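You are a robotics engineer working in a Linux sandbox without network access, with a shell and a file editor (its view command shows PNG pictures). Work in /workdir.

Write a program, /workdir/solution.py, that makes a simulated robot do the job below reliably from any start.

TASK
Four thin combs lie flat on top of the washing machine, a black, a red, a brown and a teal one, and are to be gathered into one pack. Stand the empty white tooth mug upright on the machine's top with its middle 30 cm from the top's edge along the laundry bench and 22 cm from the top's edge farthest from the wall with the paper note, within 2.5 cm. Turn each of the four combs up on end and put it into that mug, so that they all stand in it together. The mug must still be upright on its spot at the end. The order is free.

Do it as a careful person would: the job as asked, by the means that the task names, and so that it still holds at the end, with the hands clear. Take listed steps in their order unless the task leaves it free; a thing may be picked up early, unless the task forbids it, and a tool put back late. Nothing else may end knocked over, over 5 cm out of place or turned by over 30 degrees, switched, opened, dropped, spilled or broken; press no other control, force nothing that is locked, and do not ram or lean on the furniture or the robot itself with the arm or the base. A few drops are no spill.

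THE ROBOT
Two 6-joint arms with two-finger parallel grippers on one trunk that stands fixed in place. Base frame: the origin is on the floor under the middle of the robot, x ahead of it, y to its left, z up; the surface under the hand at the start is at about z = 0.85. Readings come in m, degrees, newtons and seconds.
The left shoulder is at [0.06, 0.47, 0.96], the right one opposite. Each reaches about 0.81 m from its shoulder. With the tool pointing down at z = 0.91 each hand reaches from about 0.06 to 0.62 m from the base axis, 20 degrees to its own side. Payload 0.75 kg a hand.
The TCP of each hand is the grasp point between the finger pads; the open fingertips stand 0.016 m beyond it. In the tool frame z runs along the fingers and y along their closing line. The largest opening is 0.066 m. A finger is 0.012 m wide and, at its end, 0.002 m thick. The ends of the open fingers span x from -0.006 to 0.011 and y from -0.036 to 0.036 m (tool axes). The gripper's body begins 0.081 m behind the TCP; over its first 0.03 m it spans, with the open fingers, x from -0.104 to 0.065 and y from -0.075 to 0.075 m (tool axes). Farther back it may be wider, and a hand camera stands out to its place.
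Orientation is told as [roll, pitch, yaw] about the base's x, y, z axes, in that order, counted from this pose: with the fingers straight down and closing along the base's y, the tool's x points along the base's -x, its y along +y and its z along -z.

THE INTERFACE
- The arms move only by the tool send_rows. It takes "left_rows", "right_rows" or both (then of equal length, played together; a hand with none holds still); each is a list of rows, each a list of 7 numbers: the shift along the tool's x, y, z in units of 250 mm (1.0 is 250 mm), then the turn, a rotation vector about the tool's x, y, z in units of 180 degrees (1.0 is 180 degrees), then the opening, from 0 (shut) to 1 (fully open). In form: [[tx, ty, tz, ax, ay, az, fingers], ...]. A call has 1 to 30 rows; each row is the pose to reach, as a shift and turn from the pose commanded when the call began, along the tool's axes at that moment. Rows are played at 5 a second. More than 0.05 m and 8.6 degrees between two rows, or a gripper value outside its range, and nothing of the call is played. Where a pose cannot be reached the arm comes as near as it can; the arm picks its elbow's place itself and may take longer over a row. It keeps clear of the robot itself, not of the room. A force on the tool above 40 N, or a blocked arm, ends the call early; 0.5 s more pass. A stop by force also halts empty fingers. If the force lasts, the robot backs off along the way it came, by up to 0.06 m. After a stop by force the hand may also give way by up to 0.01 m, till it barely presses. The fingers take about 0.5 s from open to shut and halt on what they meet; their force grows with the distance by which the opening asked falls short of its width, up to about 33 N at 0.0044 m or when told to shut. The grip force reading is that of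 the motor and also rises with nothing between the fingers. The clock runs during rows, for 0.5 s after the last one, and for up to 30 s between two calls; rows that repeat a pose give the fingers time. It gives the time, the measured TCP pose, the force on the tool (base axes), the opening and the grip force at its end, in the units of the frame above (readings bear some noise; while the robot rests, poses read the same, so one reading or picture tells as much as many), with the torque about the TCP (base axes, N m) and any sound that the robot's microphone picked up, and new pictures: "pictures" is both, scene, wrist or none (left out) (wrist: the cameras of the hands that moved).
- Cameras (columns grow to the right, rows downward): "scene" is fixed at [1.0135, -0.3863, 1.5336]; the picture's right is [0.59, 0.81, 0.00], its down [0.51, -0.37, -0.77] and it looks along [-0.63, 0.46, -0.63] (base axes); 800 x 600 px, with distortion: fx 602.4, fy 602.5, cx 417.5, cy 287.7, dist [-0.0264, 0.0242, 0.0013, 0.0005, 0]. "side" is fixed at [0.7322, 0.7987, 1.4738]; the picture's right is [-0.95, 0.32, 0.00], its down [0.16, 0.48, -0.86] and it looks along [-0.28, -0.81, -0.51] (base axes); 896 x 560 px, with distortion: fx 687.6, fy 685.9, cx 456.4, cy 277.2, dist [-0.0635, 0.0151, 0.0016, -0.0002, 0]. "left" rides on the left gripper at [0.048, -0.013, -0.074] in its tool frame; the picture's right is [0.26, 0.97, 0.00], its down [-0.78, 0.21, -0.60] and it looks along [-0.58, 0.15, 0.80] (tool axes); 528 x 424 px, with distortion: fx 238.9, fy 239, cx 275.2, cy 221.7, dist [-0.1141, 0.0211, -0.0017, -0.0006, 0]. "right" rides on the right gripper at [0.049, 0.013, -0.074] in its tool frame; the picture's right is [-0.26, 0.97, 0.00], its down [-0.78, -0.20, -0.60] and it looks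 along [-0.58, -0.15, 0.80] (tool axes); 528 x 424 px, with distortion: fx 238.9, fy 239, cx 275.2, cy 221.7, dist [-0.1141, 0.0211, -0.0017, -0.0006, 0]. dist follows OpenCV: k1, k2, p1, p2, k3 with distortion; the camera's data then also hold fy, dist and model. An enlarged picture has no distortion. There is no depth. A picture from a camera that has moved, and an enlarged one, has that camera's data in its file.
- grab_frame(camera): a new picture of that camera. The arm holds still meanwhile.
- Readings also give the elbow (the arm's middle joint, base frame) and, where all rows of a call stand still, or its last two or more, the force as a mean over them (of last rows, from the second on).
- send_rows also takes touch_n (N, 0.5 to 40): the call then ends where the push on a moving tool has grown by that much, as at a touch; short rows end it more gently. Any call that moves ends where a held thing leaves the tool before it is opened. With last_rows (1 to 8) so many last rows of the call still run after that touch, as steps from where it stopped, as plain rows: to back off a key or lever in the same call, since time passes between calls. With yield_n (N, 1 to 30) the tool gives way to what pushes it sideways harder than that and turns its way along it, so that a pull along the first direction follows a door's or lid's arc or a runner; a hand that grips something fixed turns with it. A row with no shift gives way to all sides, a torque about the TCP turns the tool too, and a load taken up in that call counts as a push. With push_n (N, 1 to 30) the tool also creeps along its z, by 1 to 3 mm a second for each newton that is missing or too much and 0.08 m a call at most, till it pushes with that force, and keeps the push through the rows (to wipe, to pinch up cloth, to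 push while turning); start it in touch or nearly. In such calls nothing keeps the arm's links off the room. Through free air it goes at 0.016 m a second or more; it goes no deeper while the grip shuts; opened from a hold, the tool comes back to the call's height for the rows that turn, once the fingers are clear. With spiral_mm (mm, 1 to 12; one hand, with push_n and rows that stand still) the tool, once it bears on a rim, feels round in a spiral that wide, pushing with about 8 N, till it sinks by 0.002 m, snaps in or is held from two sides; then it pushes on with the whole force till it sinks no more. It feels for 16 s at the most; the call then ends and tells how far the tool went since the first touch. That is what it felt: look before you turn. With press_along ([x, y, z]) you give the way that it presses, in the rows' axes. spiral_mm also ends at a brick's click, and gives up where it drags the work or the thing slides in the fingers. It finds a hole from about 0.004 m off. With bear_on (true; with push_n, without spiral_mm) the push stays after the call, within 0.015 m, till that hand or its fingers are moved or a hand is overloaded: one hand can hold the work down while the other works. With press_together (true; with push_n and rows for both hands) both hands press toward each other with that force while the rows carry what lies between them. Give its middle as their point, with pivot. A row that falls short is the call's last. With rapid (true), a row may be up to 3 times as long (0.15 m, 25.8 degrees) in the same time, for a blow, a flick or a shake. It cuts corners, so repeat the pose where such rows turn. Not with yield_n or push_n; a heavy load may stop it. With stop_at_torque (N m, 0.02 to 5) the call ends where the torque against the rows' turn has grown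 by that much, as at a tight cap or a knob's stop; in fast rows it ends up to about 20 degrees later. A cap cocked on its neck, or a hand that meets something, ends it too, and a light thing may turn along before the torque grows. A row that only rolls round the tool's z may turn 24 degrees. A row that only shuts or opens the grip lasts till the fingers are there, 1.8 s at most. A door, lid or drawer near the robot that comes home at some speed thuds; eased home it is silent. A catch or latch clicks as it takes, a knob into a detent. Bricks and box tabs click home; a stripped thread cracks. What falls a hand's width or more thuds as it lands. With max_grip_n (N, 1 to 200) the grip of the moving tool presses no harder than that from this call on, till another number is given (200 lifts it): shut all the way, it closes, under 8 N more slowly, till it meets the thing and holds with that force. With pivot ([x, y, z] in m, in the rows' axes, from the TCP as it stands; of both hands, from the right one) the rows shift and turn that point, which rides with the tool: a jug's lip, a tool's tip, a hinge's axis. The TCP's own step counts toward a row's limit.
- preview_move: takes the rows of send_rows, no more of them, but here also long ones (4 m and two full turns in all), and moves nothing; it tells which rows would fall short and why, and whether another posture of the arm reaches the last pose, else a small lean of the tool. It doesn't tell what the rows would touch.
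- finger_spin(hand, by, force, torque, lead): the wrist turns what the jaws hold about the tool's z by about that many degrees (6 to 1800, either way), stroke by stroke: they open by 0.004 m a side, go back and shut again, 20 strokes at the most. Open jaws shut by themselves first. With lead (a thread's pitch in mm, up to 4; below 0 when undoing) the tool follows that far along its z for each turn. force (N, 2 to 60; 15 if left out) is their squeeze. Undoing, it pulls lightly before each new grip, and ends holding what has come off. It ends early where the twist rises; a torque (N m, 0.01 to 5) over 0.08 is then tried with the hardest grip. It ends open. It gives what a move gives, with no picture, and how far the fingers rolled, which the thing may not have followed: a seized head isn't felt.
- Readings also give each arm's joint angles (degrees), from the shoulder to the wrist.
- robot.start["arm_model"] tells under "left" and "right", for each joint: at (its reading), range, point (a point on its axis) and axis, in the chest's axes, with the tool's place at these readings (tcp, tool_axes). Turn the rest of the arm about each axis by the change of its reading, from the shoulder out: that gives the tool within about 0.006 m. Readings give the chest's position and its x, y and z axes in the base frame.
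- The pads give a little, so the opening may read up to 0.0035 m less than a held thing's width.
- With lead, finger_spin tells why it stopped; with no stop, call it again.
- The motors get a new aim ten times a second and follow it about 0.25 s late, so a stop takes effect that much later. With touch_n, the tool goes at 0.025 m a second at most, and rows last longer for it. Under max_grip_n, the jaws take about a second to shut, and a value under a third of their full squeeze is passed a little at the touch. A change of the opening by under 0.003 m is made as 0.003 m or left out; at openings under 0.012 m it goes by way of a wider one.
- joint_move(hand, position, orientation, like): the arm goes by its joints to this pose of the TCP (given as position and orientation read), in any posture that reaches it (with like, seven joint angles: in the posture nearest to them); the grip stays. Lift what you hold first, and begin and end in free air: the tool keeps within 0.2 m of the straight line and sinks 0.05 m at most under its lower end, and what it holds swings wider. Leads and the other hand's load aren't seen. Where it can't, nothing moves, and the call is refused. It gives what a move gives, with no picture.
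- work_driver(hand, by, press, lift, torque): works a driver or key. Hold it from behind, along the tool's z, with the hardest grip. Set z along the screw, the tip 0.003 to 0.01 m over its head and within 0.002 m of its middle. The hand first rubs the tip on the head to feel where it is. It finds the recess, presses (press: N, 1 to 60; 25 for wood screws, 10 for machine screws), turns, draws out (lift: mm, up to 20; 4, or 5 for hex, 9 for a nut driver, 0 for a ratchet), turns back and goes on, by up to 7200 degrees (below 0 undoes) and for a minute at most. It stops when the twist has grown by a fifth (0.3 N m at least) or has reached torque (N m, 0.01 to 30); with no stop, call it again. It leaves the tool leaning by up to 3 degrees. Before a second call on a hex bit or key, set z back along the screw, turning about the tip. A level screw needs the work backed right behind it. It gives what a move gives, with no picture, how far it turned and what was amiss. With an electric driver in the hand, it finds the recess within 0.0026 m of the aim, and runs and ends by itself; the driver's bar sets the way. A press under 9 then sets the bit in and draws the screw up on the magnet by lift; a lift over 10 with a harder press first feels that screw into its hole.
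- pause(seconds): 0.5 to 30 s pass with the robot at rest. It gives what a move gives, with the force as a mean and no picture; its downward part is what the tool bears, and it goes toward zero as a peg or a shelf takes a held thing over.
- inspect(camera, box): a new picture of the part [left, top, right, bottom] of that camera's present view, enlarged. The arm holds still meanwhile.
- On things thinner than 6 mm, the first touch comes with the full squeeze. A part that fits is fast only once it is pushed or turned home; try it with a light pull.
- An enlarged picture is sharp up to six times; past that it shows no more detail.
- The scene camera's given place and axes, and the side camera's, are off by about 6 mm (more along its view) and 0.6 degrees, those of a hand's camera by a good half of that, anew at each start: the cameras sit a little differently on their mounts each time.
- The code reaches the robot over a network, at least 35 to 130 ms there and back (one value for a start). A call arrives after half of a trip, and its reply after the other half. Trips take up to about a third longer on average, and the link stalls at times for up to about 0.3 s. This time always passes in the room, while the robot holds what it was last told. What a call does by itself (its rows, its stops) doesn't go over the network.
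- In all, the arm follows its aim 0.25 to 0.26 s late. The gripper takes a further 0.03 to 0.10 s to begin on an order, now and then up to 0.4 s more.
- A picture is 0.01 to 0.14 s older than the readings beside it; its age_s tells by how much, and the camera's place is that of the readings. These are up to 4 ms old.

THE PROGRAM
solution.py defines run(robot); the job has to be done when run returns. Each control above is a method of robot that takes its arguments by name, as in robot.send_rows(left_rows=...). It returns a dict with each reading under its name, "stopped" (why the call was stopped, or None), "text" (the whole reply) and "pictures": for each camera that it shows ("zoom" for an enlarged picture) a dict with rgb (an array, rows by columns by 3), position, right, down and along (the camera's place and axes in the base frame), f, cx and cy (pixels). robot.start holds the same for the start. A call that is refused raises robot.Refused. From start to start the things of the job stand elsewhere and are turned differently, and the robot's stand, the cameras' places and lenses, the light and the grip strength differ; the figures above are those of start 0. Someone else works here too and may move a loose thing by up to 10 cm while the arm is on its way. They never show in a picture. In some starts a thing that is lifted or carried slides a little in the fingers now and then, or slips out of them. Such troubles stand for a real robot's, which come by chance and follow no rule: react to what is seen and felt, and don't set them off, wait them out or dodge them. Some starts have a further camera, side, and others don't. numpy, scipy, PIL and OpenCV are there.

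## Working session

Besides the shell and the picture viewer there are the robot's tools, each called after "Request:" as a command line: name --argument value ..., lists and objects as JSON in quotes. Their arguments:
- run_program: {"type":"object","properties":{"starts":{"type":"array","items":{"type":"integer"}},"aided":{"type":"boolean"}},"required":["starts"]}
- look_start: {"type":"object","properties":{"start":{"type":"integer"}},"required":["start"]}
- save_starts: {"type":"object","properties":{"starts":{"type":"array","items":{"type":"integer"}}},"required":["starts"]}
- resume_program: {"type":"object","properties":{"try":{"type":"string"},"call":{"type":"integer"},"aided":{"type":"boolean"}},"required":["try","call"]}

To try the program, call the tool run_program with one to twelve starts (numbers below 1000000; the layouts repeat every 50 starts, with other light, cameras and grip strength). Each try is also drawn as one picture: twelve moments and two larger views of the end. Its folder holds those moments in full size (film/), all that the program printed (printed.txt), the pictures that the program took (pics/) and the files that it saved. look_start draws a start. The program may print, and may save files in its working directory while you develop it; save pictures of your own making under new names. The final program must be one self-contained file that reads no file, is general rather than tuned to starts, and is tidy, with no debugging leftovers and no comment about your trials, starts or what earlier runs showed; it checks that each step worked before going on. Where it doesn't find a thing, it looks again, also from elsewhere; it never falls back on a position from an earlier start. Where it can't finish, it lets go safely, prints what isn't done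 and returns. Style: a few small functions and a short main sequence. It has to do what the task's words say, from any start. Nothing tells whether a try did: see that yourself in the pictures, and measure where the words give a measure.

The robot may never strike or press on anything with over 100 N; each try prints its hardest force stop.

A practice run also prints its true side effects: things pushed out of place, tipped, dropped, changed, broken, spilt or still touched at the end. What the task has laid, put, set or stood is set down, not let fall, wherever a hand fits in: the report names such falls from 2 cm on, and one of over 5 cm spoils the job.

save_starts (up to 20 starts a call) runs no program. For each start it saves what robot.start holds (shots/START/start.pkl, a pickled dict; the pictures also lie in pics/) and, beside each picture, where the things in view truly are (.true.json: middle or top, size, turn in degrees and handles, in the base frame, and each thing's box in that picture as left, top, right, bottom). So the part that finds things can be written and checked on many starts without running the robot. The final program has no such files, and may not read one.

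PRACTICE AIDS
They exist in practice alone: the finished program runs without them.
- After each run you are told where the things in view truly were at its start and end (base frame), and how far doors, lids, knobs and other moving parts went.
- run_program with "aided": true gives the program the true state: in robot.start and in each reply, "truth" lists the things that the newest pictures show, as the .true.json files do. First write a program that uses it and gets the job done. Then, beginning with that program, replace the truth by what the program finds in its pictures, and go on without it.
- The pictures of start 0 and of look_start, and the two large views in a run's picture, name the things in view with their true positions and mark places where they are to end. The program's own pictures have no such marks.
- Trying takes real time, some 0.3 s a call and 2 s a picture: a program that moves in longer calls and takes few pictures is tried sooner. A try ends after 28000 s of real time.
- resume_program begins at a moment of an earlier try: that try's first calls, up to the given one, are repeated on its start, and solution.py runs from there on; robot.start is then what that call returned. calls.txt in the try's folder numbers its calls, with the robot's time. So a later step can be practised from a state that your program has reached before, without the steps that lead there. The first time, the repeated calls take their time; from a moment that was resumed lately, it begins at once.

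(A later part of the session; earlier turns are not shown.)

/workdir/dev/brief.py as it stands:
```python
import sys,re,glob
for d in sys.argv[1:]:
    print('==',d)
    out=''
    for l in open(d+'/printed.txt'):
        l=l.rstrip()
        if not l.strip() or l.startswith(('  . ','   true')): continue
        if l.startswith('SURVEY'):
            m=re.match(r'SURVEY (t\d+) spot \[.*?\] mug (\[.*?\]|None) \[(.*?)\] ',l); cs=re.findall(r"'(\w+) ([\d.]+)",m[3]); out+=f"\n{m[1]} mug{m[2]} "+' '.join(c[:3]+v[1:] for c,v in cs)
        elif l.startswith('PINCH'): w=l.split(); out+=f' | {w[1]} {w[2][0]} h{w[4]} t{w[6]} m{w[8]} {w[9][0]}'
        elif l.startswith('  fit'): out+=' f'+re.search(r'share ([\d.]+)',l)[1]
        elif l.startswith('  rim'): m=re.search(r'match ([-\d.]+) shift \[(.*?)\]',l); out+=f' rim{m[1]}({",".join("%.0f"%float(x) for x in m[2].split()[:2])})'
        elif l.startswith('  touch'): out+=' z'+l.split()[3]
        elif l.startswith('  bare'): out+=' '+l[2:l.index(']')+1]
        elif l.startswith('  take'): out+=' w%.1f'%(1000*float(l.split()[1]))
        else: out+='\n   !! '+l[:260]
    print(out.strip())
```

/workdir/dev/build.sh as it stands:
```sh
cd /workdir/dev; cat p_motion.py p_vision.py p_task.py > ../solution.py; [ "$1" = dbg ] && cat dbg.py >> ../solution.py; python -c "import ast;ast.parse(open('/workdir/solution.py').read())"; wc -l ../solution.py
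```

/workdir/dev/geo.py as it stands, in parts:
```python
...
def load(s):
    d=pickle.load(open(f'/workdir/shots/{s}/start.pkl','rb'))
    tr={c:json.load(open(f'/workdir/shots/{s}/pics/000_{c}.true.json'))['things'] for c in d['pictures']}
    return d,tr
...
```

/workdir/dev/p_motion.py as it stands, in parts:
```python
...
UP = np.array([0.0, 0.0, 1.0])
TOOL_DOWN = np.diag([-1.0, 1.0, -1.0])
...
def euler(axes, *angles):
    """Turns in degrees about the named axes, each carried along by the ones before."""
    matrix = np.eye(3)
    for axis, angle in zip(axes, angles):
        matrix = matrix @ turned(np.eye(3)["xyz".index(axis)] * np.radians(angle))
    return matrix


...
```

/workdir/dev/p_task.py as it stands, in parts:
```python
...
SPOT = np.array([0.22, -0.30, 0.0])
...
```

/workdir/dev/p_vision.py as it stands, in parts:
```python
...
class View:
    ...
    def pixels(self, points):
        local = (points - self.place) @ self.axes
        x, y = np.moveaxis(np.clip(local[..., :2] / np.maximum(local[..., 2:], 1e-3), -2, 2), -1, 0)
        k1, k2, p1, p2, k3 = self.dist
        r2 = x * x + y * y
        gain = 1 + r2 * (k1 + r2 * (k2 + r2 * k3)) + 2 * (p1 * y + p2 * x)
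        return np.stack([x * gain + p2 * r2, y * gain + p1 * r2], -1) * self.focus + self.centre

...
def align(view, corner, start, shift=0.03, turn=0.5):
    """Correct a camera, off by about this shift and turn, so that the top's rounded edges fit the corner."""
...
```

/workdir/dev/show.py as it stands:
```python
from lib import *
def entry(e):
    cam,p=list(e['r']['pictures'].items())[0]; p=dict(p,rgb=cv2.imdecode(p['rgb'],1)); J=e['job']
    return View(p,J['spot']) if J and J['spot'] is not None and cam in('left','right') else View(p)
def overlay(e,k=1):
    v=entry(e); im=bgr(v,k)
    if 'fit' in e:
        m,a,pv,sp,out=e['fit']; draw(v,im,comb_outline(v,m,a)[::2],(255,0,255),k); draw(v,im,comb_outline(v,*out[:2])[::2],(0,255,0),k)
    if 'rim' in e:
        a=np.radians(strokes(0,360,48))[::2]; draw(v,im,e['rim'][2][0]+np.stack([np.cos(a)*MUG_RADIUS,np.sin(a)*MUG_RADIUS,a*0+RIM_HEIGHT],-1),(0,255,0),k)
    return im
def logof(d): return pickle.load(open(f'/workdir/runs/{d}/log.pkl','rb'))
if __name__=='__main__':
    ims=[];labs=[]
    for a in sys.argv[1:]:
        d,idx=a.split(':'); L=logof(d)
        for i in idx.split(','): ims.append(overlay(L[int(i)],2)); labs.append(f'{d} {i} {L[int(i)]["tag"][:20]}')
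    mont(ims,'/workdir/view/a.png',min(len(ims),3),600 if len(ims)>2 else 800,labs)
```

View /workdir/runs/019_start45/film.png

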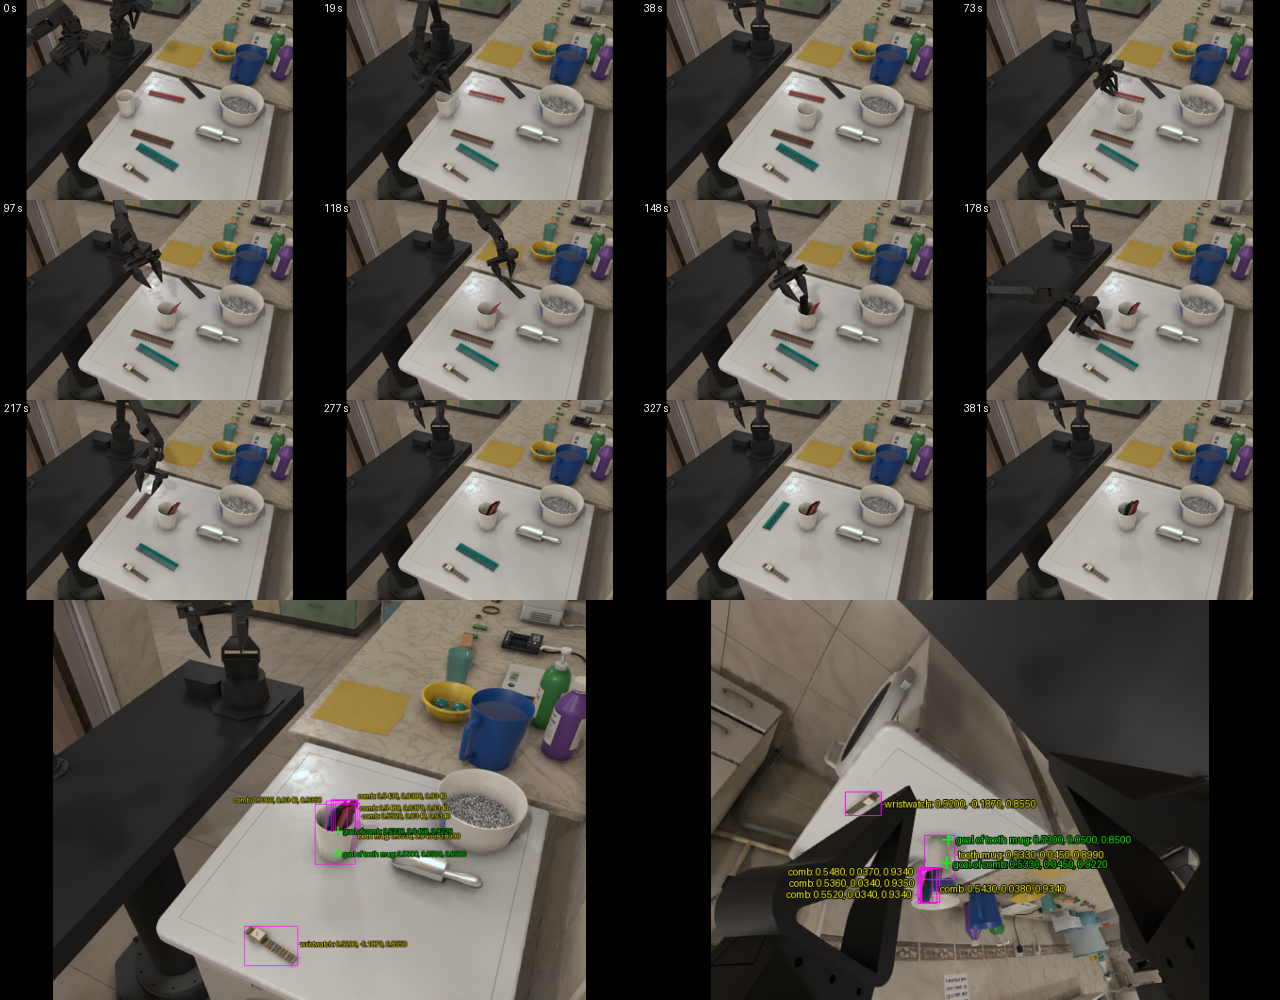

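Request:
run_program --starts '[51,104,157,210,263,316,369,422,476,528,586,653]'

```text
start 51: the program ran to its end; ended at 360 s after 226 calls; force stops 0; side effects: none; picture: runs/020_start51/film.png
truly, at the start (base frame, m): tooth mug middle [0.396, 0.011, 0.899], turned 160.0 degrees; washing machine top top [0.65, 0.11, 0.85], turned -90.0 degrees; comb middle [0.416, -0.17, 0.852], turned 0.0 degrees; comb middle [0.437, -0.083, 0.852], turned -176.0 degrees; comb middle [0.471, 0.115, 0.852], turned -151.0 degrees; comb middle [0.495, 0.221, 0.852], turned 2.0 degrees; wristwatch middle [0.449, -0.237, 0.855], turned 170.0 degrees; washing machine soap drawer middle [0.427, -0.158, 0.742], slid to 0.0 (shut 0.0, open 0.2)
truly, at the end (base frame, m): tooth mug middle [0.535, -0.003, 0.899], turned 166.0 degrees; washing machine top top [0.65, 0.11, 0.85], turned -90.0 degrees; comb middle [0.55, 0.005, 0.934], turned -152.0 degrees; comb middle [0.554, 0.008, 0.934], turned 28.0 degrees; comb middle [0.543, -0.001, 0.936], turned 23.0 degrees; comb middle [0.545, 0.003, 0.934], turned 28.0 degrees; wristwatch middle [0.449, -0.237, 0.855], turned 170.0 degrees; cleaning cloth middle [0.387, 0.508, 0.851], its own corners [[0.271, 0.617, 0.851], [0.277, 0.399, 0.851], [0.497, 0.404, 0.851], [0.491, 0.622, 0.851]], 100% lying open
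truly, parts that move: washing machine soap drawer slides from 0 (shut) to 200 (open) mm: 0 at the start, 0 to 0 on the way, 0 at the end; washing machine program dial turns from 0 (shut) to 315 (open) degrees: -0 at the start, -0 to -0 on the way, -0 at the end
Looking again, as the mug is not where it was seen.
Looking again, as the right fingers shut to 0 mm.
The four combs stand in the mug on its spot.

start 104: the program ran to its end; ended at 373 s after 229 calls; force stops 0; side effects: none; picture: runs/020_start104/film.png
truly, at the start (base frame, m): tooth mug middle [0.395, 0.062, 0.899], turned -91.0 degrees; washing machine top top [0.7, 0.16, 0.85], turned -90.0 degrees; comb middle [0.57, -0.116, 0.852], turned 3.0 degrees; comb middle [0.534, -0.05, 0.852], turned 0.0 degrees; comb middle [0.539, 0.216, 0.852], turned 161.0 degrees; comb middle [0.569, 0.32, 0.852], turned -10.0 degrees; wristwatch middle [0.567, -0.187, 0.855], turned 170.0 degrees; washing machine soap drawer middle [0.477, -0.108, 0.742], slid to 0.0 (shut 0.0, open 0.2)
truly, at the end (base frame, m): tooth mug middle [0.587, 0.044, 0.899], turned -97.0 degrees; washing machine top top [0.7, 0.16, 0.85], turned -90.0 degrees; comb middle [0.598, 0.039, 0.934], turned -25.0 degrees; comb middle [0.594, 0.041, 0.934], turned -24.0 degrees; comb middle [0.602, 0.037, 0.934], turned -25.0 degrees; comb middle [0.606, 0.035, 0.934], turned 155.0 degrees
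truly, parts that move: washing machine soap drawer slides from 0 (shut) to 200 (open) mm: 0 at the start, 0 to 0 on the way, 0 at the end
The four combs stand in the mug on its spot.

start 157: the program ran to its end; ended at 367 s after 227 calls; force stops 0; side effects: none; picture: runs/020_start157/film.png
truly, at the start (base frame, m): tooth mug middle [0.45, -0.039, 0.899], turned 108.0 degrees; washing machine top top [0.65, 0.06, 0.85], turned -90.0 degrees; comb middle [0.55, -0.224, 0.852], turned 3.0 degrees; comb middle [0.521, -0.15, 0.852], turned 0.0 degrees; comb middle [0.543, 0.087, 0.852], turned 157.0 degrees; comb middle [0.505, 0.196, 0.852], turned 161.0 degrees; wristwatch middle [0.554, -0.287, 0.855], turned 170.0 degrees
truly, at the end (base frame, m): tooth mug middle [0.537, -0.045, 0.899], turned 103.0 degrees; washing machine top top [0.65, 0.06, 0.85], turned -90.0 degrees; comb middle [0.557, -0.036, 0.934], turned -152.0 degrees; comb middle [0.552, -0.037, 0.934], turned -152.0 degrees; comb middle [0.549, -0.04, 0.934], turned -156.0 degrees; comb middle [0.549, -0.049, 0.935], turned -173.0 degrees; cleaning cloth middle [0.387, 0.458, 0.851], its own corners [[0.271, 0.567, 0.851], [0.277, 0.349, 0.851], [0.497, 0.354, 0.851], [0.491, 0.572, 0.851]], 100% lying open
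The four combs stand in the mug on its spot.

start 210: the program ran to its end; ended at 613 s after 395 calls; force stops 0; side effects: none; picture: runs/020_start210/film.png
truly, at the start (base frame, m): tooth mug middle [0.406, 0.053, 0.899], turned 94.0 degrees; washing machine top top [0.6, 0.16, 0.85], turned -90.0 degrees; comb middle [0.445, -0.134, 0.852], turned 180.0 degrees; comb middle [0.43, -0.062, 0.852], turned 6.0 degrees; comb middle [0.518, 0.149, 0.852], turned 6.0 degrees; comb middle [0.39, 0.319, 0.852], turned 171.0 degrees
truly, at the end (base frame, m): tooth mug middle [0.485, 0.045, 0.899], turned 100.0 degrees; washing machine top top [0.6, 0.16, 0.85], turned -90.0 degrees; comb middle [0.466, -0.129, 0.852], turned -169.0 degrees; comb middle [0.444, -0.098, 0.852], turned 11.0 degrees; comb middle [0.496, 0.037, 0.932], turned 141.0 degrees; comb middle [0.5, 0.034, 0.932], turned -39.0 degrees; wristwatch middle [0.506, -0.187, 0.855], turned 170.0 degrees; cleaning cloth middle [0.337, 0.558, 0.851], its own corners [[0.221, 0.667, 0.851], [0.227, 0.449, 0.851], [0.447, 0.454, 0.851], [0.441, 0.672, 0.851]], 100% lying open
truly, parts that move: washing machine soap drawer slides from 0 (shut) to 200 (open) mm: 0 at the start, 0 to 0 on the way, 0 at the end
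Looking again, as the right fingers shut to 0 mm.
Looking again, as the right fingers shut to 0 mm.
Looking again, as the right fingers shut to 0 mm.
Looking again, as the right fingers shut to 0 mm.
Looking again, as the brown comb is not where it was seen.
Looking again, as the right fingers shut to 0 mm.
Looking again, as the right fingers shut to 0 mm.
Looking again, as the right fingers shut to 0 mm.
Looking again, as the right fingers shut to 0 mm.
Looking again, as the right fingers shut to 0 mm.
Looking again, as the right fingers shut to 0 mm.
Looking again, as the right fingers shut to 0 mm.
Looking again, as the brown comb is not where it was seen.
Looking again, as the right fingers shut to 0 mm.
Looking again, as the right fingers shut to 0 mm.
Not done: the brown comb is not in the mug; the teal comb is not in the mug

start 263: the program ran to its end; ended at 284 s after 171 calls; force stops 0; side effects: none; picture: runs/020_start263/film.png
truly, at the start (base frame, m): tooth mug middle [0.288, 0.05, 0.899], turned -90.0 degrees; washing machine top top [0.6, 0.16, 0.85], turned -90.0 degrees; comb middle [0.295, -0.156, 0.852], turned 91.0 degrees; comb middle [0.337, -0.031, 0.852], turned 180.0 degrees; comb middle [0.396, 0.159, 0.852], turned -103.0 degrees; comb middle [0.377, 0.311, 0.852], turned -13.0 degrees; wristwatch middle [0.381, -0.187, 0.855], turned 170.0 degrees; washing machine soap drawer middle [0.377, -0.108, 0.742], slid to 0.0 (shut 0.0, open 0.2)
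truly, at the end (base frame, m): tooth mug middle [0.485, 0.039, 0.899], turned -91.0 degrees; washing machine top top [0.6, 0.16, 0.85], turned -90.0 degrees; comb middle [0.498, 0.03, 0.934], turned -33.0 degrees; comb middle [0.494, 0.032, 0.934], turned -33.0 degrees; comb middle [0.502, 0.027, 0.934], turned 147.0 degrees; comb middle [0.49, 0.035, 0.934], turned 147.0 degrees; wristwatch middle [0.381, -0.187, 0.855], turned 170.0 degrees; cleaning cloth middle [0.337, 0.558, 0.851], its own corners [[0.221, 0.667, 0.851], [0.227, 0.449, 0.851], [0.447, 0.454, 0.851], [0.441, 0.672, 0.851]], 100% lying open
truly, parts that move: washing machine soap drawer slides from 0 (shut) to 200 (open) mm: 0 at the start, 0 to 0 on the way, 0 at the end; washing machine program dial turns from 0 (shut) to 315 (open) degrees: -0 at the start, -0 to -0 on the way, -0 at the end
The four combs stand in the mug on its spot.

start 316: the program ran to its end; ended at 360 s after 226 calls; force stops 0; side effects: none; picture: runs/020_start316/film.png
truly, at the start (base frame, m): tooth mug middle [0.473, 0.0, 0.899], turned -90.0 degrees; washing machine top top [0.7, 0.11, 0.85], turned -90.0 degrees; comb middle [0.457, -0.157, 0.852], turned 174.0 degrees; comb middle [0.525, -0.083, 0.852], turned -4.0 degrees; comb middle [0.471, 0.133, 0.852], turned -14.0 degrees; comb middle [0.633, 0.215, 0.852], turned -83.0 degrees; wristwatch middle [0.566, -0.237, 0.855], turned 170.0 degrees
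truly, at the end (base frame, m): tooth mug middle [0.584, 0.001, 0.899], turned -87.0 degrees; washing machine top top [0.7, 0.11, 0.85], turned -90.0 degrees; comb middle [0.603, 0.012, 0.934], turned 27.0 degrees; comb middle [0.599, 0.01, 0.934], turned -153.0 degrees; comb middle [0.594, 0.008, 0.934], turned 27.0 degrees; comb middle [0.59, 0.006, 0.934], turned 30.0 degrees
truly, parts that move: washing machine program dial turns from 0 (shut) to 315 (open) degrees: -0 at the start, -0 to -0 on the way, -0 at the end; washing machine soap drawer slides from 0 (shut) to 200 (open) mm: 0 at the start, 0 to 0 on the way, 0 at the end
The four combs stand in the mug on its spot.

start 369: the program ran to its end; ended at 379 s after 240 calls; force stops 0; side effects: none; picture: runs/020_start369/film.png
truly, at the start (base frame, m): tooth mug middle [0.373, 0.006, 0.899], turned -95.0 degrees; washing machine top top [0.65, 0.11, 0.85], turned -90.0 degrees; comb middle [0.479, -0.17, 0.852], turned 0.0 degrees; comb middle [0.479, -0.1, 0.852], turned 0.0 degrees; comb middle [0.479, 0.15, 0.852], turned 0.0 degrees; comb middle [0.613, 0.176, 0.852], turned -77.0 degrees; wristwatch middle [0.512, -0.237, 0.855], turned 170.0 degrees; washing machine soap drawer middle [0.427, -0.158, 0.742], slid to 0.0 (shut 0.0, open 0.2)
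truly, at the end (base frame, m): tooth mug middle [0.533, -0.004, 0.899], turned -87.0 degrees; washing machine top top [0.65, 0.11, 0.85], turned -90.0 degrees; comb middle [0.547, 0.005, 0.934], turned -153.0 degrees; comb middle [0.551, 0.007, 0.934], turned -153.0 degrees; comb middle [0.543, 0.003, 0.934], turned 27.0 degrees; comb middle [0.541, -0.002, 0.936], turned 19.0 degrees; wristwatch middle [0.512, -0.237, 0.855], turned 170.0 degrees; cleaning cloth middle [0.387, 0.508, 0.851], its own corners [[0.271, 0.617, 0.851], [0.277, 0.399, 0.851], [0.497, 0.404, 0.851], [0.491, 0.622, 0.851]], 100% lying open
truly, parts that move: washing machine soap drawer slides from 0 (shut) to 200 (open) mm: 0 at the start, 0 to 0 on the way, 0 at the end; washing machine program dial turns from 0 (shut) to 315 (open) degrees: -0 at the start, -0 to -0 on the way, -0 at the end; washing machine power button slides from 0 (shut) to 2 (open) mm: -0 at the start, -0 to -0 on the way, -0 at the end; washing machine start button slides from 0 (shut) to 2 (open) mm: -0 at the start, -0 to -0 on the way, -0 at the end
Looking again, as the black comb is not where it was seen.
The four combs stand in the mug on its spot.

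start 422: the program ran to its end; ended at 387 s after 240 calls; force stops 0; side effects: none; picture: runs/020_start422/film.png
truly, at the start (base frame, m): tooth mug middle [0.39, 0.035, 0.899], turned -90.0 degrees; washing machine top top [0.65, 0.11, 0.85], turned -90.0 degrees; comb middle [0.471, -0.118, 0.852], turned 179.0 degrees; comb middle [0.45, -0.065, 0.852], turned 0.0 degrees; comb middle [0.489, 0.146, 0.852], turned -98.0 degrees; comb middle [0.45, 0.274, 0.852], turned -175.0 degrees; wristwatch middle [0.483, -0.202, 0.855], turned 170.0 degrees
truly, at the end (base frame, m): tooth mug middle [0.532, 0.001, 0.899], turned -98.0 degrees; washing machine top top [0.65, 0.11, 0.85], turned -90.0 degrees; comb middle [0.543, -0.006, 0.934], turned 150.0 degrees; comb middle [0.539, -0.003, 0.934], turned -30.0 degrees; comb middle [0.55, -0.011, 0.934], turned 150.0 degrees; comb middle [0.547, -0.008, 0.934], turned -30.0 degrees; wristwatch middle [0.483, -0.202, 0.855], turned 170.0 degrees; cleaning cloth middle [0.387, 0.508, 0.851], its own corners [[0.271, 0.617, 0.851], [0.277, 0.399, 0.851], [0.497, 0.404, 0.851], [0.491, 0.622, 0.851]], 100% lying open
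Looking again, as the mug is not where it was seen.
The four combs stand in the mug on its spot.

start 476: the program ran to its end; ended at 356 s after 229 calls; force stops 0; side effects: none; picture: runs/020_start476/film.png
truly, at the start (base frame, m): tooth mug middle [0.457, 0.051, 0.899], turned 169.0 degrees; washing machine top top [0.7, 0.16, 0.85], turned -90.0 degrees; comb middle [0.497, -0.128, 0.852], turned -2.0 degrees; comb middle [0.569, -0.027, 0.852], turned -177.0 degrees; comb middle [0.583, 0.141, 0.852], turned -169.0 degrees; comb middle [0.574, 0.241, 0.852], turned -162.0 degrees; wristwatch middle [0.572, -0.187, 0.855], turned 170.0 degrees
truly, at the end (base frame, m): tooth mug middle [0.593, 0.051, 0.899], turned 166.0 degrees; washing machine top top [0.7, 0.16, 0.85], turned -90.0 degrees; comb middle [0.608, 0.044, 0.934], turned -22.0 degrees; comb middle [0.6, 0.048, 0.934], turned -22.0 degrees; comb middle [0.604, 0.046, 0.934], turned -22.0 degrees; comb middle [0.613, 0.043, 0.934], turned -22.0 degrees
The four combs stand in the mug on its spot.

start 528: the program ran to its end; ended at 356 s after 230 calls; force stops 0; side effects: none; picture: runs/020_start528/film.png
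truly, at the start (base frame, m): tooth mug middle [0.419, 0.0, 0.899], turned -90.0 degrees; washing machine top top [0.65, 0.11, 0.85], turned -90.0 degrees; comb middle [0.506, -0.18, 0.852], turned 5.0 degrees; comb middle [0.493, -0.092, 0.852], turned 11.0 degrees; comb middle [0.448, 0.135, 0.852], turned -19.0 degrees; comb middle [0.515, 0.267, 0.852], turned 11.0 degrees; wristwatch middle [0.512, -0.237, 0.855], turned 170.0 degrees
truly, at the end (base frame, m): tooth mug middle [0.536, -0.008, 0.899], turned -96.0 degrees; washing machine top top [0.65, 0.11, 0.85], turned -90.0 degrees; comb middle [0.547, -0.014, 0.934], turned -29.0 degrees; comb middle [0.542, -0.012, 0.934], turned -29.0 degrees; comb middle [0.551, -0.016, 0.934], turned 151.0 degrees; comb middle [0.555, -0.019, 0.934], turned 151.0 degrees; cleaning cloth middle [0.387, 0.508, 0.851], its own corners [[0.271, 0.617, 0.851], [0.277, 0.399, 0.851], [0.497, 0.404, 0.851], [0.491, 0.622, 0.851]], 100% lying open; wristwatch middle [0.512, -0.237, 0.855], turned 170.0 degrees
The four combs stand in the mug on its spot.

start 586: the program ran to its end; ended at 305 s after 197 calls; force stops 0; side effects: none; picture: runs/020_start586/film.png
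truly, at the start (base frame, m): tooth mug middle [0.39, 0.008, 0.899], turned -90.0 degrees; washing machine top top [0.65, 0.16, 0.85], turned -90.0 degrees; comb middle [0.45, -0.162, 0.852], turned 0.0 degrees; comb middle [0.522, -0.053, 0.852], turned -19.0 degrees; comb middle [0.45, 0.158, 0.852], turned 0.0 degrees; comb middle [0.431, 0.231, 0.852], turned -173.0 degrees; wristwatch middle [0.483, -0.229, 0.855], turned 170.0 degrees
truly, at the end (base frame, m): tooth mug middle [0.538, 0.047, 0.899], turned -93.0 degrees; washing machine top top [0.65, 0.16, 0.85], turned -90.0 degrees; comb middle [0.549, 0.041, 0.934], turned -25.0 degrees; comb middle [0.544, 0.043, 0.934], turned 155.0 degrees; comb middle [0.557, 0.037, 0.934], turned 155.0 degrees; comb middle [0.553, 0.039, 0.934], turned -25.0 degrees; wristwatch middle [0.483, -0.229, 0.855], turned 170.0 degrees
The four combs stand in the mug on its spot.

start 653: the program ran to its end; ended at 500 s after 331 calls; force stops 0; side effects: none; picture: runs/020_start653/film.png
truly, at the start (base frame, m): tooth mug middle [0.41, -0.049, 0.899], turned 154.0 degrees; washing machine top top [0.65, 0.06, 0.85], turned -90.0 degrees; comb middle [0.458, -0.226, 0.852], turned 0.0 degrees; comb middle [0.422, -0.15, 0.852], turned 0.0 degrees; comb middle [0.475, 0.072, 0.852], turned 147.0 degrees; comb middle [0.473, 0.166, 0.852], turned 177.0 degrees; wristwatch middle [0.455, -0.287, 0.855], turned 170.0 degrees
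truly, at the end (base frame, m): tooth mug middle [0.529, -0.045, 0.899], turned 151.0 degrees; washing machine top top [0.65, 0.06, 0.85], turned -90.0 degrees; comb middle [0.547, -0.035, 0.934], turned -150.0 degrees; comb middle [0.53, -0.033, 0.935], turned -126.0 degrees; comb middle [0.539, -0.039, 0.934], turned -151.0 degrees; comb middle [0.542, -0.037, 0.934], turned -150.0 degrees; wristwatch middle [0.455, -0.287, 0.855], turned 170.0 degrees; cleaning cloth middle [0.387, 0.458, 0.851], its own corners [[0.271, 0.567, 0.851], [0.277, 0.349, 0.851], [0.497, 0.354, 0.851], [0.491, 0.572, 0.851]], 100% lying open
truly, parts that move: washing machine soap drawer slides from 0 (shut) to 200 (open) mm: 0 at the start, 0 to 0 on the way, 0 at the end
Looking again, as the right arm did not get there: stopped in row 5 (right hand): the held thing left the tool; the commanded pose is now the measured one.
Looking again, as the right arm did not get there: stopped in row 4 (right hand): the held thing left the tool; the commanded pose is now the measured one.
Looking again, as the brown comb is not seen in the mug.
The four combs stand in the mug on its spot.
```

```bash
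cd /workdir/dev && cp ../solution.py ../dev/clean_v1.py && sh build.sh dbg && ls ../runs/020_start210/pics | head -5; ls ../runs/020_start210/pics | wc -l; sed -n 1,12p ../runs/020_start210/calls.txt | cut -c1-200
```

```text
933 ../solution.py
000_left.json
000_left.png
000_right.json
000_right.png
000_scene.json
182
1 3.0 s send_rows
2 6.1 s send_rows
3 6.1 s grab_frame
4 6.2 s grab_frame
5 13.9 s send_rows
6 13.9 s grab_frame
7 16.5 s send_rows
8 16.6 s grab_frame
9 18.4 s send_rows
10 19.7 s send_rows
11 21.1 s send_rows
12 22.9 s send_rows
```

Request:
run_program --starts '[210]'

```text
start 210: the program ran to its end; ended at 591 s after 385 calls; force stops 0; side effects: none; picture: runs/021_start210/film.png
truly, at the start (base frame, m): tooth mug middle [0.406, 0.053, 0.899], turned 94.0 degrees; washing machine top top [0.6, 0.16, 0.85], turned -90.0 degrees; comb middle [0.445, -0.134, 0.852], turned 180.0 degrees; comb middle [0.43, -0.062, 0.852], turned 6.0 degrees; comb middle [0.518, 0.149, 0.852], turned 6.0 degrees; comb middle [0.39, 0.319, 0.852], turned 171.0 degrees
truly, at the end (base frame, m): tooth mug middle [0.484, 0.046, 0.899], turned 95.0 degrees; washing machine top top [0.6, 0.16, 0.85], turned -90.0 degrees; comb middle [0.469, -0.124, 0.852], turned -171.0 degrees; comb middle [0.444, -0.093, 0.852], turned 9.0 degrees; comb middle [0.496, 0.039, 0.932], turned 157.0 degrees; comb middle [0.501, 0.038, 0.932], turned -22.0 degrees; wristwatch middle [0.506, -0.187, 0.855], turned 170.0 degrees; washing machine soap drawer middle [0.377, -0.108, 0.742], slid to 0.0 (shut 0.0, open 0.2)
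truly, parts that move: washing machine soap drawer slides from 0 (shut) to 200 (open) mm: 0 at the start, 0 to 0 on the way, 0 at the end
```

```bash
cd /workdir/dev && python brief.py ../runs/021_start210 | cut -c1-170; grep -n "shut to 0" -B11 ../runs/021_start210/printed.txt | head -26 | cut -c1-200
```

```text
== ../runs/021_start210
t6 mug[-74.   5.] bro.98 bla.84 tea.99 red.94 rim0.93(7,-9) rim0.73(-3,-3) w6.2 z-1.2
t38 mug[ 1. -1.] red.69 bla.84 tea.99 bro.97 rim0.96(6,-8) | black l h351 t15 m21 d f0.99 f0.95 bare [10. 20.] z+8.3 w33.0 f0.89 rim0.67(1,-4) rim0.84(-2,-6)
t107 mug[1. 0.] red.68 tea.99 bro.97 | teal r h0 t25 m20 r f1.00 f0.95 z+8.8
   !! Looking again, as the right fingers shut to 0 mm.
t133 mug[ 1. -1.] red.68 tea.99 bro.98 | brown r h6 t25 m20 r f1.00 f0.96 z+7.6
   !! Looking again, as the right fingers shut to 0 mm.
t159 mug[1. 2.] red.68 tea.99 bro.97 | brown r h9 t25 m20 r f1.00 bare [20. 11.] f0.96 bare [20. 11.] z+8.4
   !! Looking again, as the right fingers shut to 0 mm.
t185 mug[1. 0.] red.68 tea.92 bro.87 | brown r h9 t25 m20 r f1.00 bare [20.  3.] f0.97 bare [20.  3.]
   !! Looking again, as there is no room for a finger beside the brown comb.
t203 mug[ 1. -1.] red.68 tea.92 bro.87 | teal r h6 t25 m10 r f1.00 bare [ 3. 20.] f0.95 bare [ 3. 20.] z+9.1
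   !! Looking again, as the right fingers shut to 0 mm.
t230 mug[1. 0.] red.68 tea.94 bro.91 | brown r h9 t25 m10 r f1.00 bare [20.  4.] f0.91 bare [20.  3.] z+7.2
   !! Looking again, as the right fingers shut to 0 mm.
t257 mug[ 1. -1.] red.68 bro.68 tea.76 | red l h6 t55 m2 r f1.00 f1.00 z+5.1 w32.8 z+2.1
t302 mug[1. 0.] bro.68 red.84 tea.76 | red l h0 t35 m28 d f1.00 f1.00 z+6.9 w32.8 f0.86 rim0.48(-1,1) rim0.80(-2,-8)
t353 mug[ 4. -2.] bro.68 tea.76 | brown r h9 t25 m-0 r f0.96
   !! Looking again, as the brown comb is not where it was seen.
t369 mug[ 4. -2.] bro.68 tea.76 | teal r h9 t25 m-0 r f0.98 bare [ 3. 20.] f1.00 bare [ 3. 20.] z+9.7
   !! Looking again, as the right fingers shut to 0 mm.
t396 mug[ 4. -1.] bro.72 tea.78 | brown r h9 t25 m-10 r f0.94 bare [20.  4.] f0.90 bare [20.  3.] z+7.0
   !! Looking again, as the right fingers shut to 0 mm.
t423 mug[ 4. -2.] bro.68 tea.78 | teal r h9 t25 m-10 r f0.97 bare [ 3. 20.] f0.94 bare [ 3. 20.] z+10.5
   !! Looking again, as the right fingers shut to 0 mm.
t448 mug[ 4. -2.] bro.70 tea.76 | brown r h9 t25 m-20 r f0.94 bare [20.  4.] f0.98 bare [20.  3.] z+8.3
   !! Looking again, as the right fingers shut to 0 mm.
t487 mug[ 4. -1.] bro.71 tea.79 | teal r h9 t25 m-20 r f0.97 bare [ 3. 20.] f0.93 bare [ 3. 20.] z+10.2
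   !! Looking again, as the right fingers shut to 0 mm.
t514 mug[3. 0.] bro.76 tea.82 | teal r h9 t25 m-0 r f1.00 bare [ 4. 20.] f0.95 bare [ 4. 20.] z+9.1
   !! Looking again, as the right fingers shut to 0 mm.
t539 mug[3. 0.] tea.89 bro.85 | teal r h9 t25 m-10 r f1.00 bare [ 5. 20.] f1.00 bare [ 5. 20.] z+8.4
   !! Looking again, as the right fingers shut to 0 mm.
t565 mug[ 4. -1.] bro.76 tea.80 | teal r h9 t25 m-10 r f1.00 bare [ 4. 20.] f1.00 bare [ 4. 20.] z+9.5
   !! Looking again, as the right fingers shut to 0 mm.
t590 mug[3. 0.] bro.67 tea.78
   !! Not done: the brown comb is not in the mug; the teal comb is not in the mug
45-  . swing<park<park l t107 [0.168 0.249 1.12 ] e [-1.7 -1.   0. ] [ 0.4 -0.   0.3] F [5.1, -7.5, 3.9] w 0.0658 sl 35
46-SURVEY t107 spot [0.484 0.059] mug [1. 0.] ['red 0.68 0.521,0.165 6', 'teal 0.99 0.452,-0.123 0', 'brown 0.97 0.437,-0.051 6'] ['black'] pic 14
47-PINCH teal right heading 0 tilt 25 merit 20 relay
48-  . swing<pinch<relay r t114 [ 0.357 -0.122  1.065] e [-1.   1.3 -5.3] [-0.7 -0.   0.3] F [-7.8, -11.7, -5.0] w 0.052 sl 44
49-  . pinch<relay r t116 [ 0.359 -0.124  0.946] e [ 1.3 -1.1 -5.1] [-1.3  0.2  0. ] F [0.6, 1.6, 5.7] w 0.052 sl 50
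50-  fit pinch<relay share 1.00 shift [ -4.4 -12.6  -9.4] rot [ 5.5  0.9 -4.5] pic 15
51-  . pinch<relay r t118 [ 0.377 -0.144  0.896] e [ 0.5 -1.3 -2.9] [-0.7  0.3  0.1] F [0.2, 2.7, 5.3] w 0.052 sl 36
52-  fit pinch<relay share 0.95 shift [1.5 3.9 0.2] rot [-0.1 -0.  -0.6] pic 16
53-  . pinch<relay r t120 [ 0.397 -0.14   0.885] e [ 2.4  0.7 -0.5] [-0.2 -0.2  0.1] F [-8.4, -8.6, 1.3] w 0.052 sl 35
54-  . touch_down<pinch<relay r t121 [ 0.396 -0.142  0.876] e [ 1.  -1.6 -1.5] [-0.1 -0.1 -0. ] F [1.6, 2.5, 5.7] w 0.052 sl 34
55-  touch pinch<relay at +8.8 side [ 2.3 -0.8] z [12.5, 9.5, 9.1, 8.9, 8.8] Fz [7.1, 9.1, 4.7]
56:Looking again, as the right fingers shut to 0 mm.
--
59-  . swing<park<park r t133 [ 0.17  -0.248  1.116] e [-0.2  1.6 -3.7] [-0.6 -0.3 -0.3] F [4.7, 8.1, 6.2] w 0.0658 sl 35
60-SURVEY t133 spot [0.484 0.059] mug [ 1. -1.] ['red 0.68 0.521,0.165 6', 'teal 0.99 0.454,-0.121 0', 'brown 0.98 0.437,-0.051 6'] ['black'] pic 18
61-PINCH brown right heading 6 tilt 25 merit 20 relay
62-  . swing<pinch<relay r t139 [ 0.344 -0.06   1.067] e [ 0.6  1.2 -2.9] [-0.3 -0.1  0.4] F [-7.3, -13.7, -5.8] w 0.052 sl 41
63-  . pinch<relay r t142 [ 0.344 -0.062  0.95 ] e [ 1.4 -1.  -0.6] [-0.3 -0.3 -0.3] F [1.0, 2.4, 5.9] w 0.052 sl 53
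64-  fit pinch<relay share 1.00 shift [ -5.1 -10.8  -6.8] rot [ 3.9  1.4 -3.6] pic 19
65-  . pinch<relay r t144 [ 0.364 -0.074  0.902] e [ 1.  -0.4 -0.1] [-0.2 -0.1  0.1] F [0.5, 2.5, 5.6] w 0.052 sl 43
66-  fit pinch<relay share 0.96 shift [ 0.3  1.8 -1.7] rot [ 0.9 -0.5 -0.4] pic 20
67-  . pinch<relay r t145 [ 0.382 -0.073  0.886] e [ 1.6  0.2 -0.2] [-0.2 -0.2  0.2] F [-8.2, -11.6, 1.7] w 0.052 sl 40
68-  . touch_down<pinch<relay r t146 [ 0.383 -0.073  0.878] e [ 3.  -0.3 -0.9] [-0.2 -0.1 -0.3] F [1.8, 2.6, 5.9] w 0.052 sl 38
69-  touch pinch<relay at +7.6 side [ 3.9 -0.1] z [13.1, 11.2, 8.5, 8.2, 7.6, 7.6] Fz [5.1, 9.2, 6.3]
70:Looking again, as the right fingers shut to 0 mm.
--
```

```bash
cd /workdir/dev && python show.py 021_start210:15,16,20 && cat > t_roll.py <<'E'
from show import *
import copy
def plane_err(e):
    "true up in the arm's frame, from the top's edges"
    v=entry(e); C=e['job']['spot']-SPOT; A0=v.axes.copy(); sh=align(v,C,C,0.01,4.0)
    return A0@v.axes.T@UP, sh
if __name__=='__main__':
  for a in sys.argv[1:]:
    L=logof(a)
    for i,e in enumerate(L):
        if 'fit' in e and 'pinch' in e['tag']:
            up,sh=plane_err(e); ax=e['fit'][4][1]; h=list(e['r']['pictures'])[0]
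            roll=lambda u:np.degrees(np.arcsin(u@np.cross(UP,ax[:,0])))
            print(a,i,h,'comb roll %.1f'%roll(ax[:,2]),'edge roll %.1f'%roll(up),'share %.2f'%sh)
E
python t_roll.py 021_start210 | head -24
```

```text
021_start210 7 left comb roll -3.6 edge roll -1.1 share 0.13
021_start210 8 left comb roll -3.5 edge roll -3.3 share 0.24
021_start210 15 right comb roll -5.5 edge roll -4.8 share 0.27
021_start210 16 right comb roll -5.3 edge roll -5.2 share 0.24
021_start210 19 right comb roll -3.8 edge roll -4.7 share 0.23
021_start210 20 right comb roll -4.7 edge roll -5.1 share 0.21
021_start210 23 right comb roll -4.3 edge roll -4.8 share 0.22
021_start210 24 right comb roll -4.9 edge roll -5.1 share 0.22
021_start210 27 right comb roll -4.2 edge roll -4.9 share 0.25
021_start210 28 right comb roll -4.9 edge roll -5.0 share 0.23
021_start210 31 right comb roll -5.4 edge roll -4.8 share 0.27
021_start210 32 right comb roll -5.4 edge roll -5.2 share 0.24
021_start210 35 right comb roll -4.5 edge roll -5.1 share 0.25
021_start210 36 right comb roll -4.9 edge roll -5.3 share 0.23
021_start210 39 left comb roll -3.0 edge roll -7.2 share 0.19
021_start210 40 left comb roll -2.2 edge roll 0.2 share 0.20
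021_start210 43 left comb roll -2.8 edge roll -2.8 share 0.26
021_start210 44 left comb roll -2.1 edge roll -5.3 share 0.17
021_start210 51 right comb roll -6.4 edge roll -5.1 share 0.25
021_start210 54 right comb roll -5.6 edge roll -5.0 share 0.26
021_start210 55 right comb roll -5.3 edge roll -5.5 share 0.25
021_start210 58 right comb roll -4.6 edge roll -5.2 share 0.24
021_start210 59 right comb roll -4.8 edge roll -5.3 share 0.23
021_start210 62 right comb roll -5.8 edge roll -5.0 share 0.27
```

View /workdir/view/a.png

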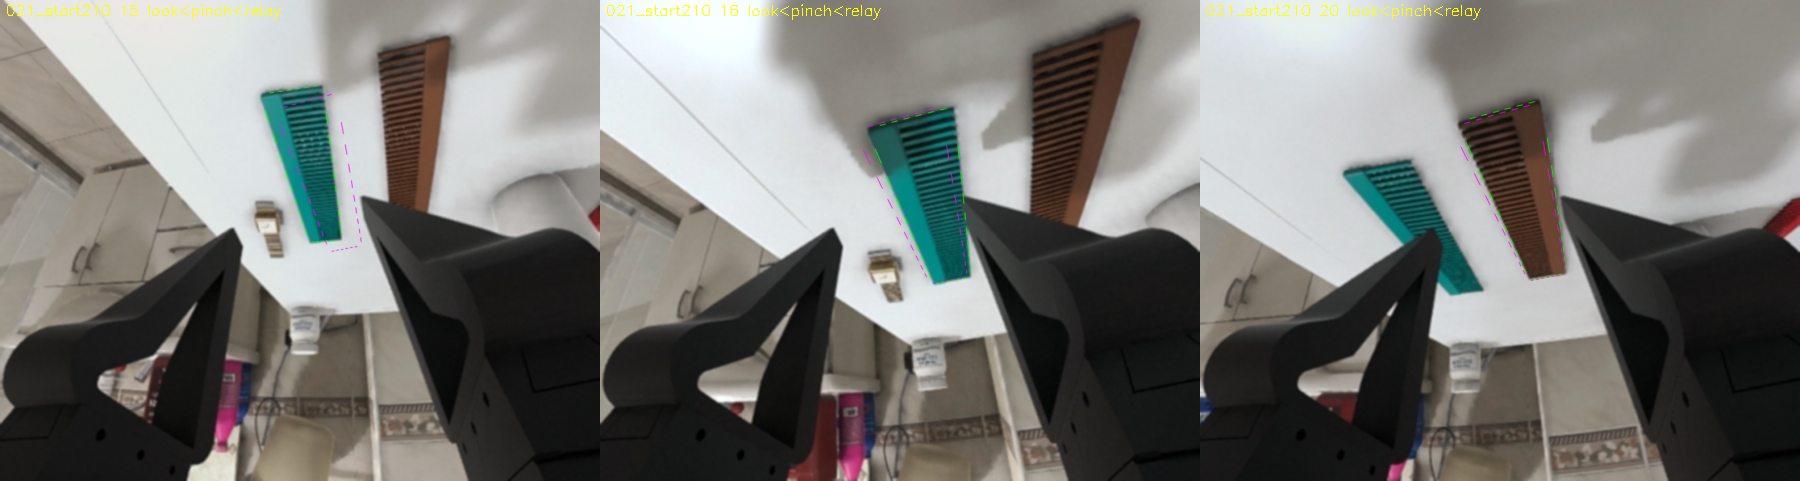

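```bash
cd /workdir && awk '$2>117 && $2<129' runs/021_start210/calls.txt; cp solution.py /tmp/sol_dbg.py; cat > solution.py <<'E'
import pickle
def run(robot):
    out={}
    for c in ('right',):
        r=robot.grab_frame(camera=c); out[c]=r
    print(r['right_position'],r['right_orientation'],r['right_gripper_width'])
    pickle.dump(out,open('touch.pkl','wb'))
E
```

```text
66 118.0 s send_rows
67 118.1 s grab_frame
68 119.6 s send_rows
69 120.6 s send_rows
70 121.3 s send_rows
71 122.1 s send_rows
72 122.8 s send_rows
73 123.6 s send_rows
74 125.2 s send_rows
75 126.5 s send_rows
```

Request:
resume_program --try "021_start210" --call 73

```text
start 210: the program crashed; ended at 124 s after 1 calls; force stops 0; side effects: salon comb is still touched; picture: runs/022_start210/film.png
truly, at the start (base frame, m): tooth mug middle [0.406, 0.053, 0.899], turned 94.0 degrees; washing machine top top [0.6, 0.16, 0.85], turned -90.0 degrees; comb middle [0.445, -0.134, 0.852], turned 180.0 degrees; comb middle [0.43, -0.062, 0.852], turned 6.0 degrees; comb middle [0.518, 0.149, 0.852], turned 6.0 degrees; comb middle [0.39, 0.319, 0.852], turned 171.0 degrees
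truly, at the end (base frame, m): tooth mug middle [0.481, 0.047, 0.899], turned 96.0 degrees; washing machine top top [0.6, 0.16, 0.85], turned -90.0 degrees; comb middle [0.446, -0.133, 0.852], turned 180.0 degrees; comb middle [0.43, -0.062, 0.852], turned 6.0 degrees; comb middle [0.518, 0.149, 0.852], turned 6.0 degrees; comb middle [0.498, 0.042, 0.93], turned -15.0 degrees; wristwatch middle [0.506, -0.187, 0.855], turned 170.0 degrees; washing machine soap drawer middle [0.377, -0.108, 0.742], slid to 0.0 (shut 0.0, open 0.2); soda scoop middle [0.68, 0.075, 0.867], turned 0.0 degrees; cream jar middle [0.8, -0.208, 0.89], turned -90.0 degrees; cream jar lid middle [0.8, -0.208, 0.927], turned -90.0 degrees; cleaning cloth middle [0.337, 0.558, 0.851], its own corners [[0.221, 0.667, 0.851], [0.227, 0.449, 0.851], [0.447, 0.454, 0.851], [0.441, 0.672, 0.851]], 100% lying open
truly, parts that move: washing machine soap drawer slides from 0 (shut) to 200 (open) mm: 0 at the start, 0 to 0 on the way, 0 at the end
Traceback (most recent call last):
  File "solution.py", line 6, in run
    print(r['right_position'],r['right_orientation'],r['right_gripper_width'])
          ~^^^^^^^^^^^^^^^^^^
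KeyError: 'right_position'
```

```bash
cd /workdir && cp /tmp/sol_dbg.py solution.py && ls runs/022_start210/pics | tail -4 && cd dev && cat > t_tips.py <<'E'
from show import *
import json,glob
from PIL import Image
f=sorted(glob.glob('/workdir/runs/022_start210/pics/*right.png'))[-1]; im=cv2.imread(f); j=json.load(open(f[:-3]+'json')); 
L=logof('021_start210'); e=L[16]; v=entry(e); r=e['r']; p=np.array(r['right_position']); R=euler("zyx",*r["right_orientation"][::-1])@TOOL_DOWN
print('cam in tool',(v.place-p)@R, r['right_gripper_width'])
k=4; big=cv2.resize(im,None,fx=k,fy=k,interpolation=cv2.INTER_CUBIC)
for s in (1,-1):
    for x in (-0.006,0,0.006):
        u=v.pixels(p+R@[x,s*0.026,0.016]); cv2.circle(big,tuple(np.int32((u+.5)*k).tolist()),4,(0,255,255) if x>0 else (0,0,255),-1); print(s,x,u)
cv2.imwrite('/workdir/view/a.png',big[300:1200,500:1700])
E
python t_tips.py
```

```text
093_right.json
093_right.png
cam in tool [ 0.047  0.012 -0.073] 0.052
1 -0.006 [339.272 185.745]
1 0 [337.739 173.061]
1 0.006 [336.053 159.516]
-1 -0.006 [223.625 211.659]
-1 0 [218.52  200.696]
-1 0.006 [213.12  189.035]
```

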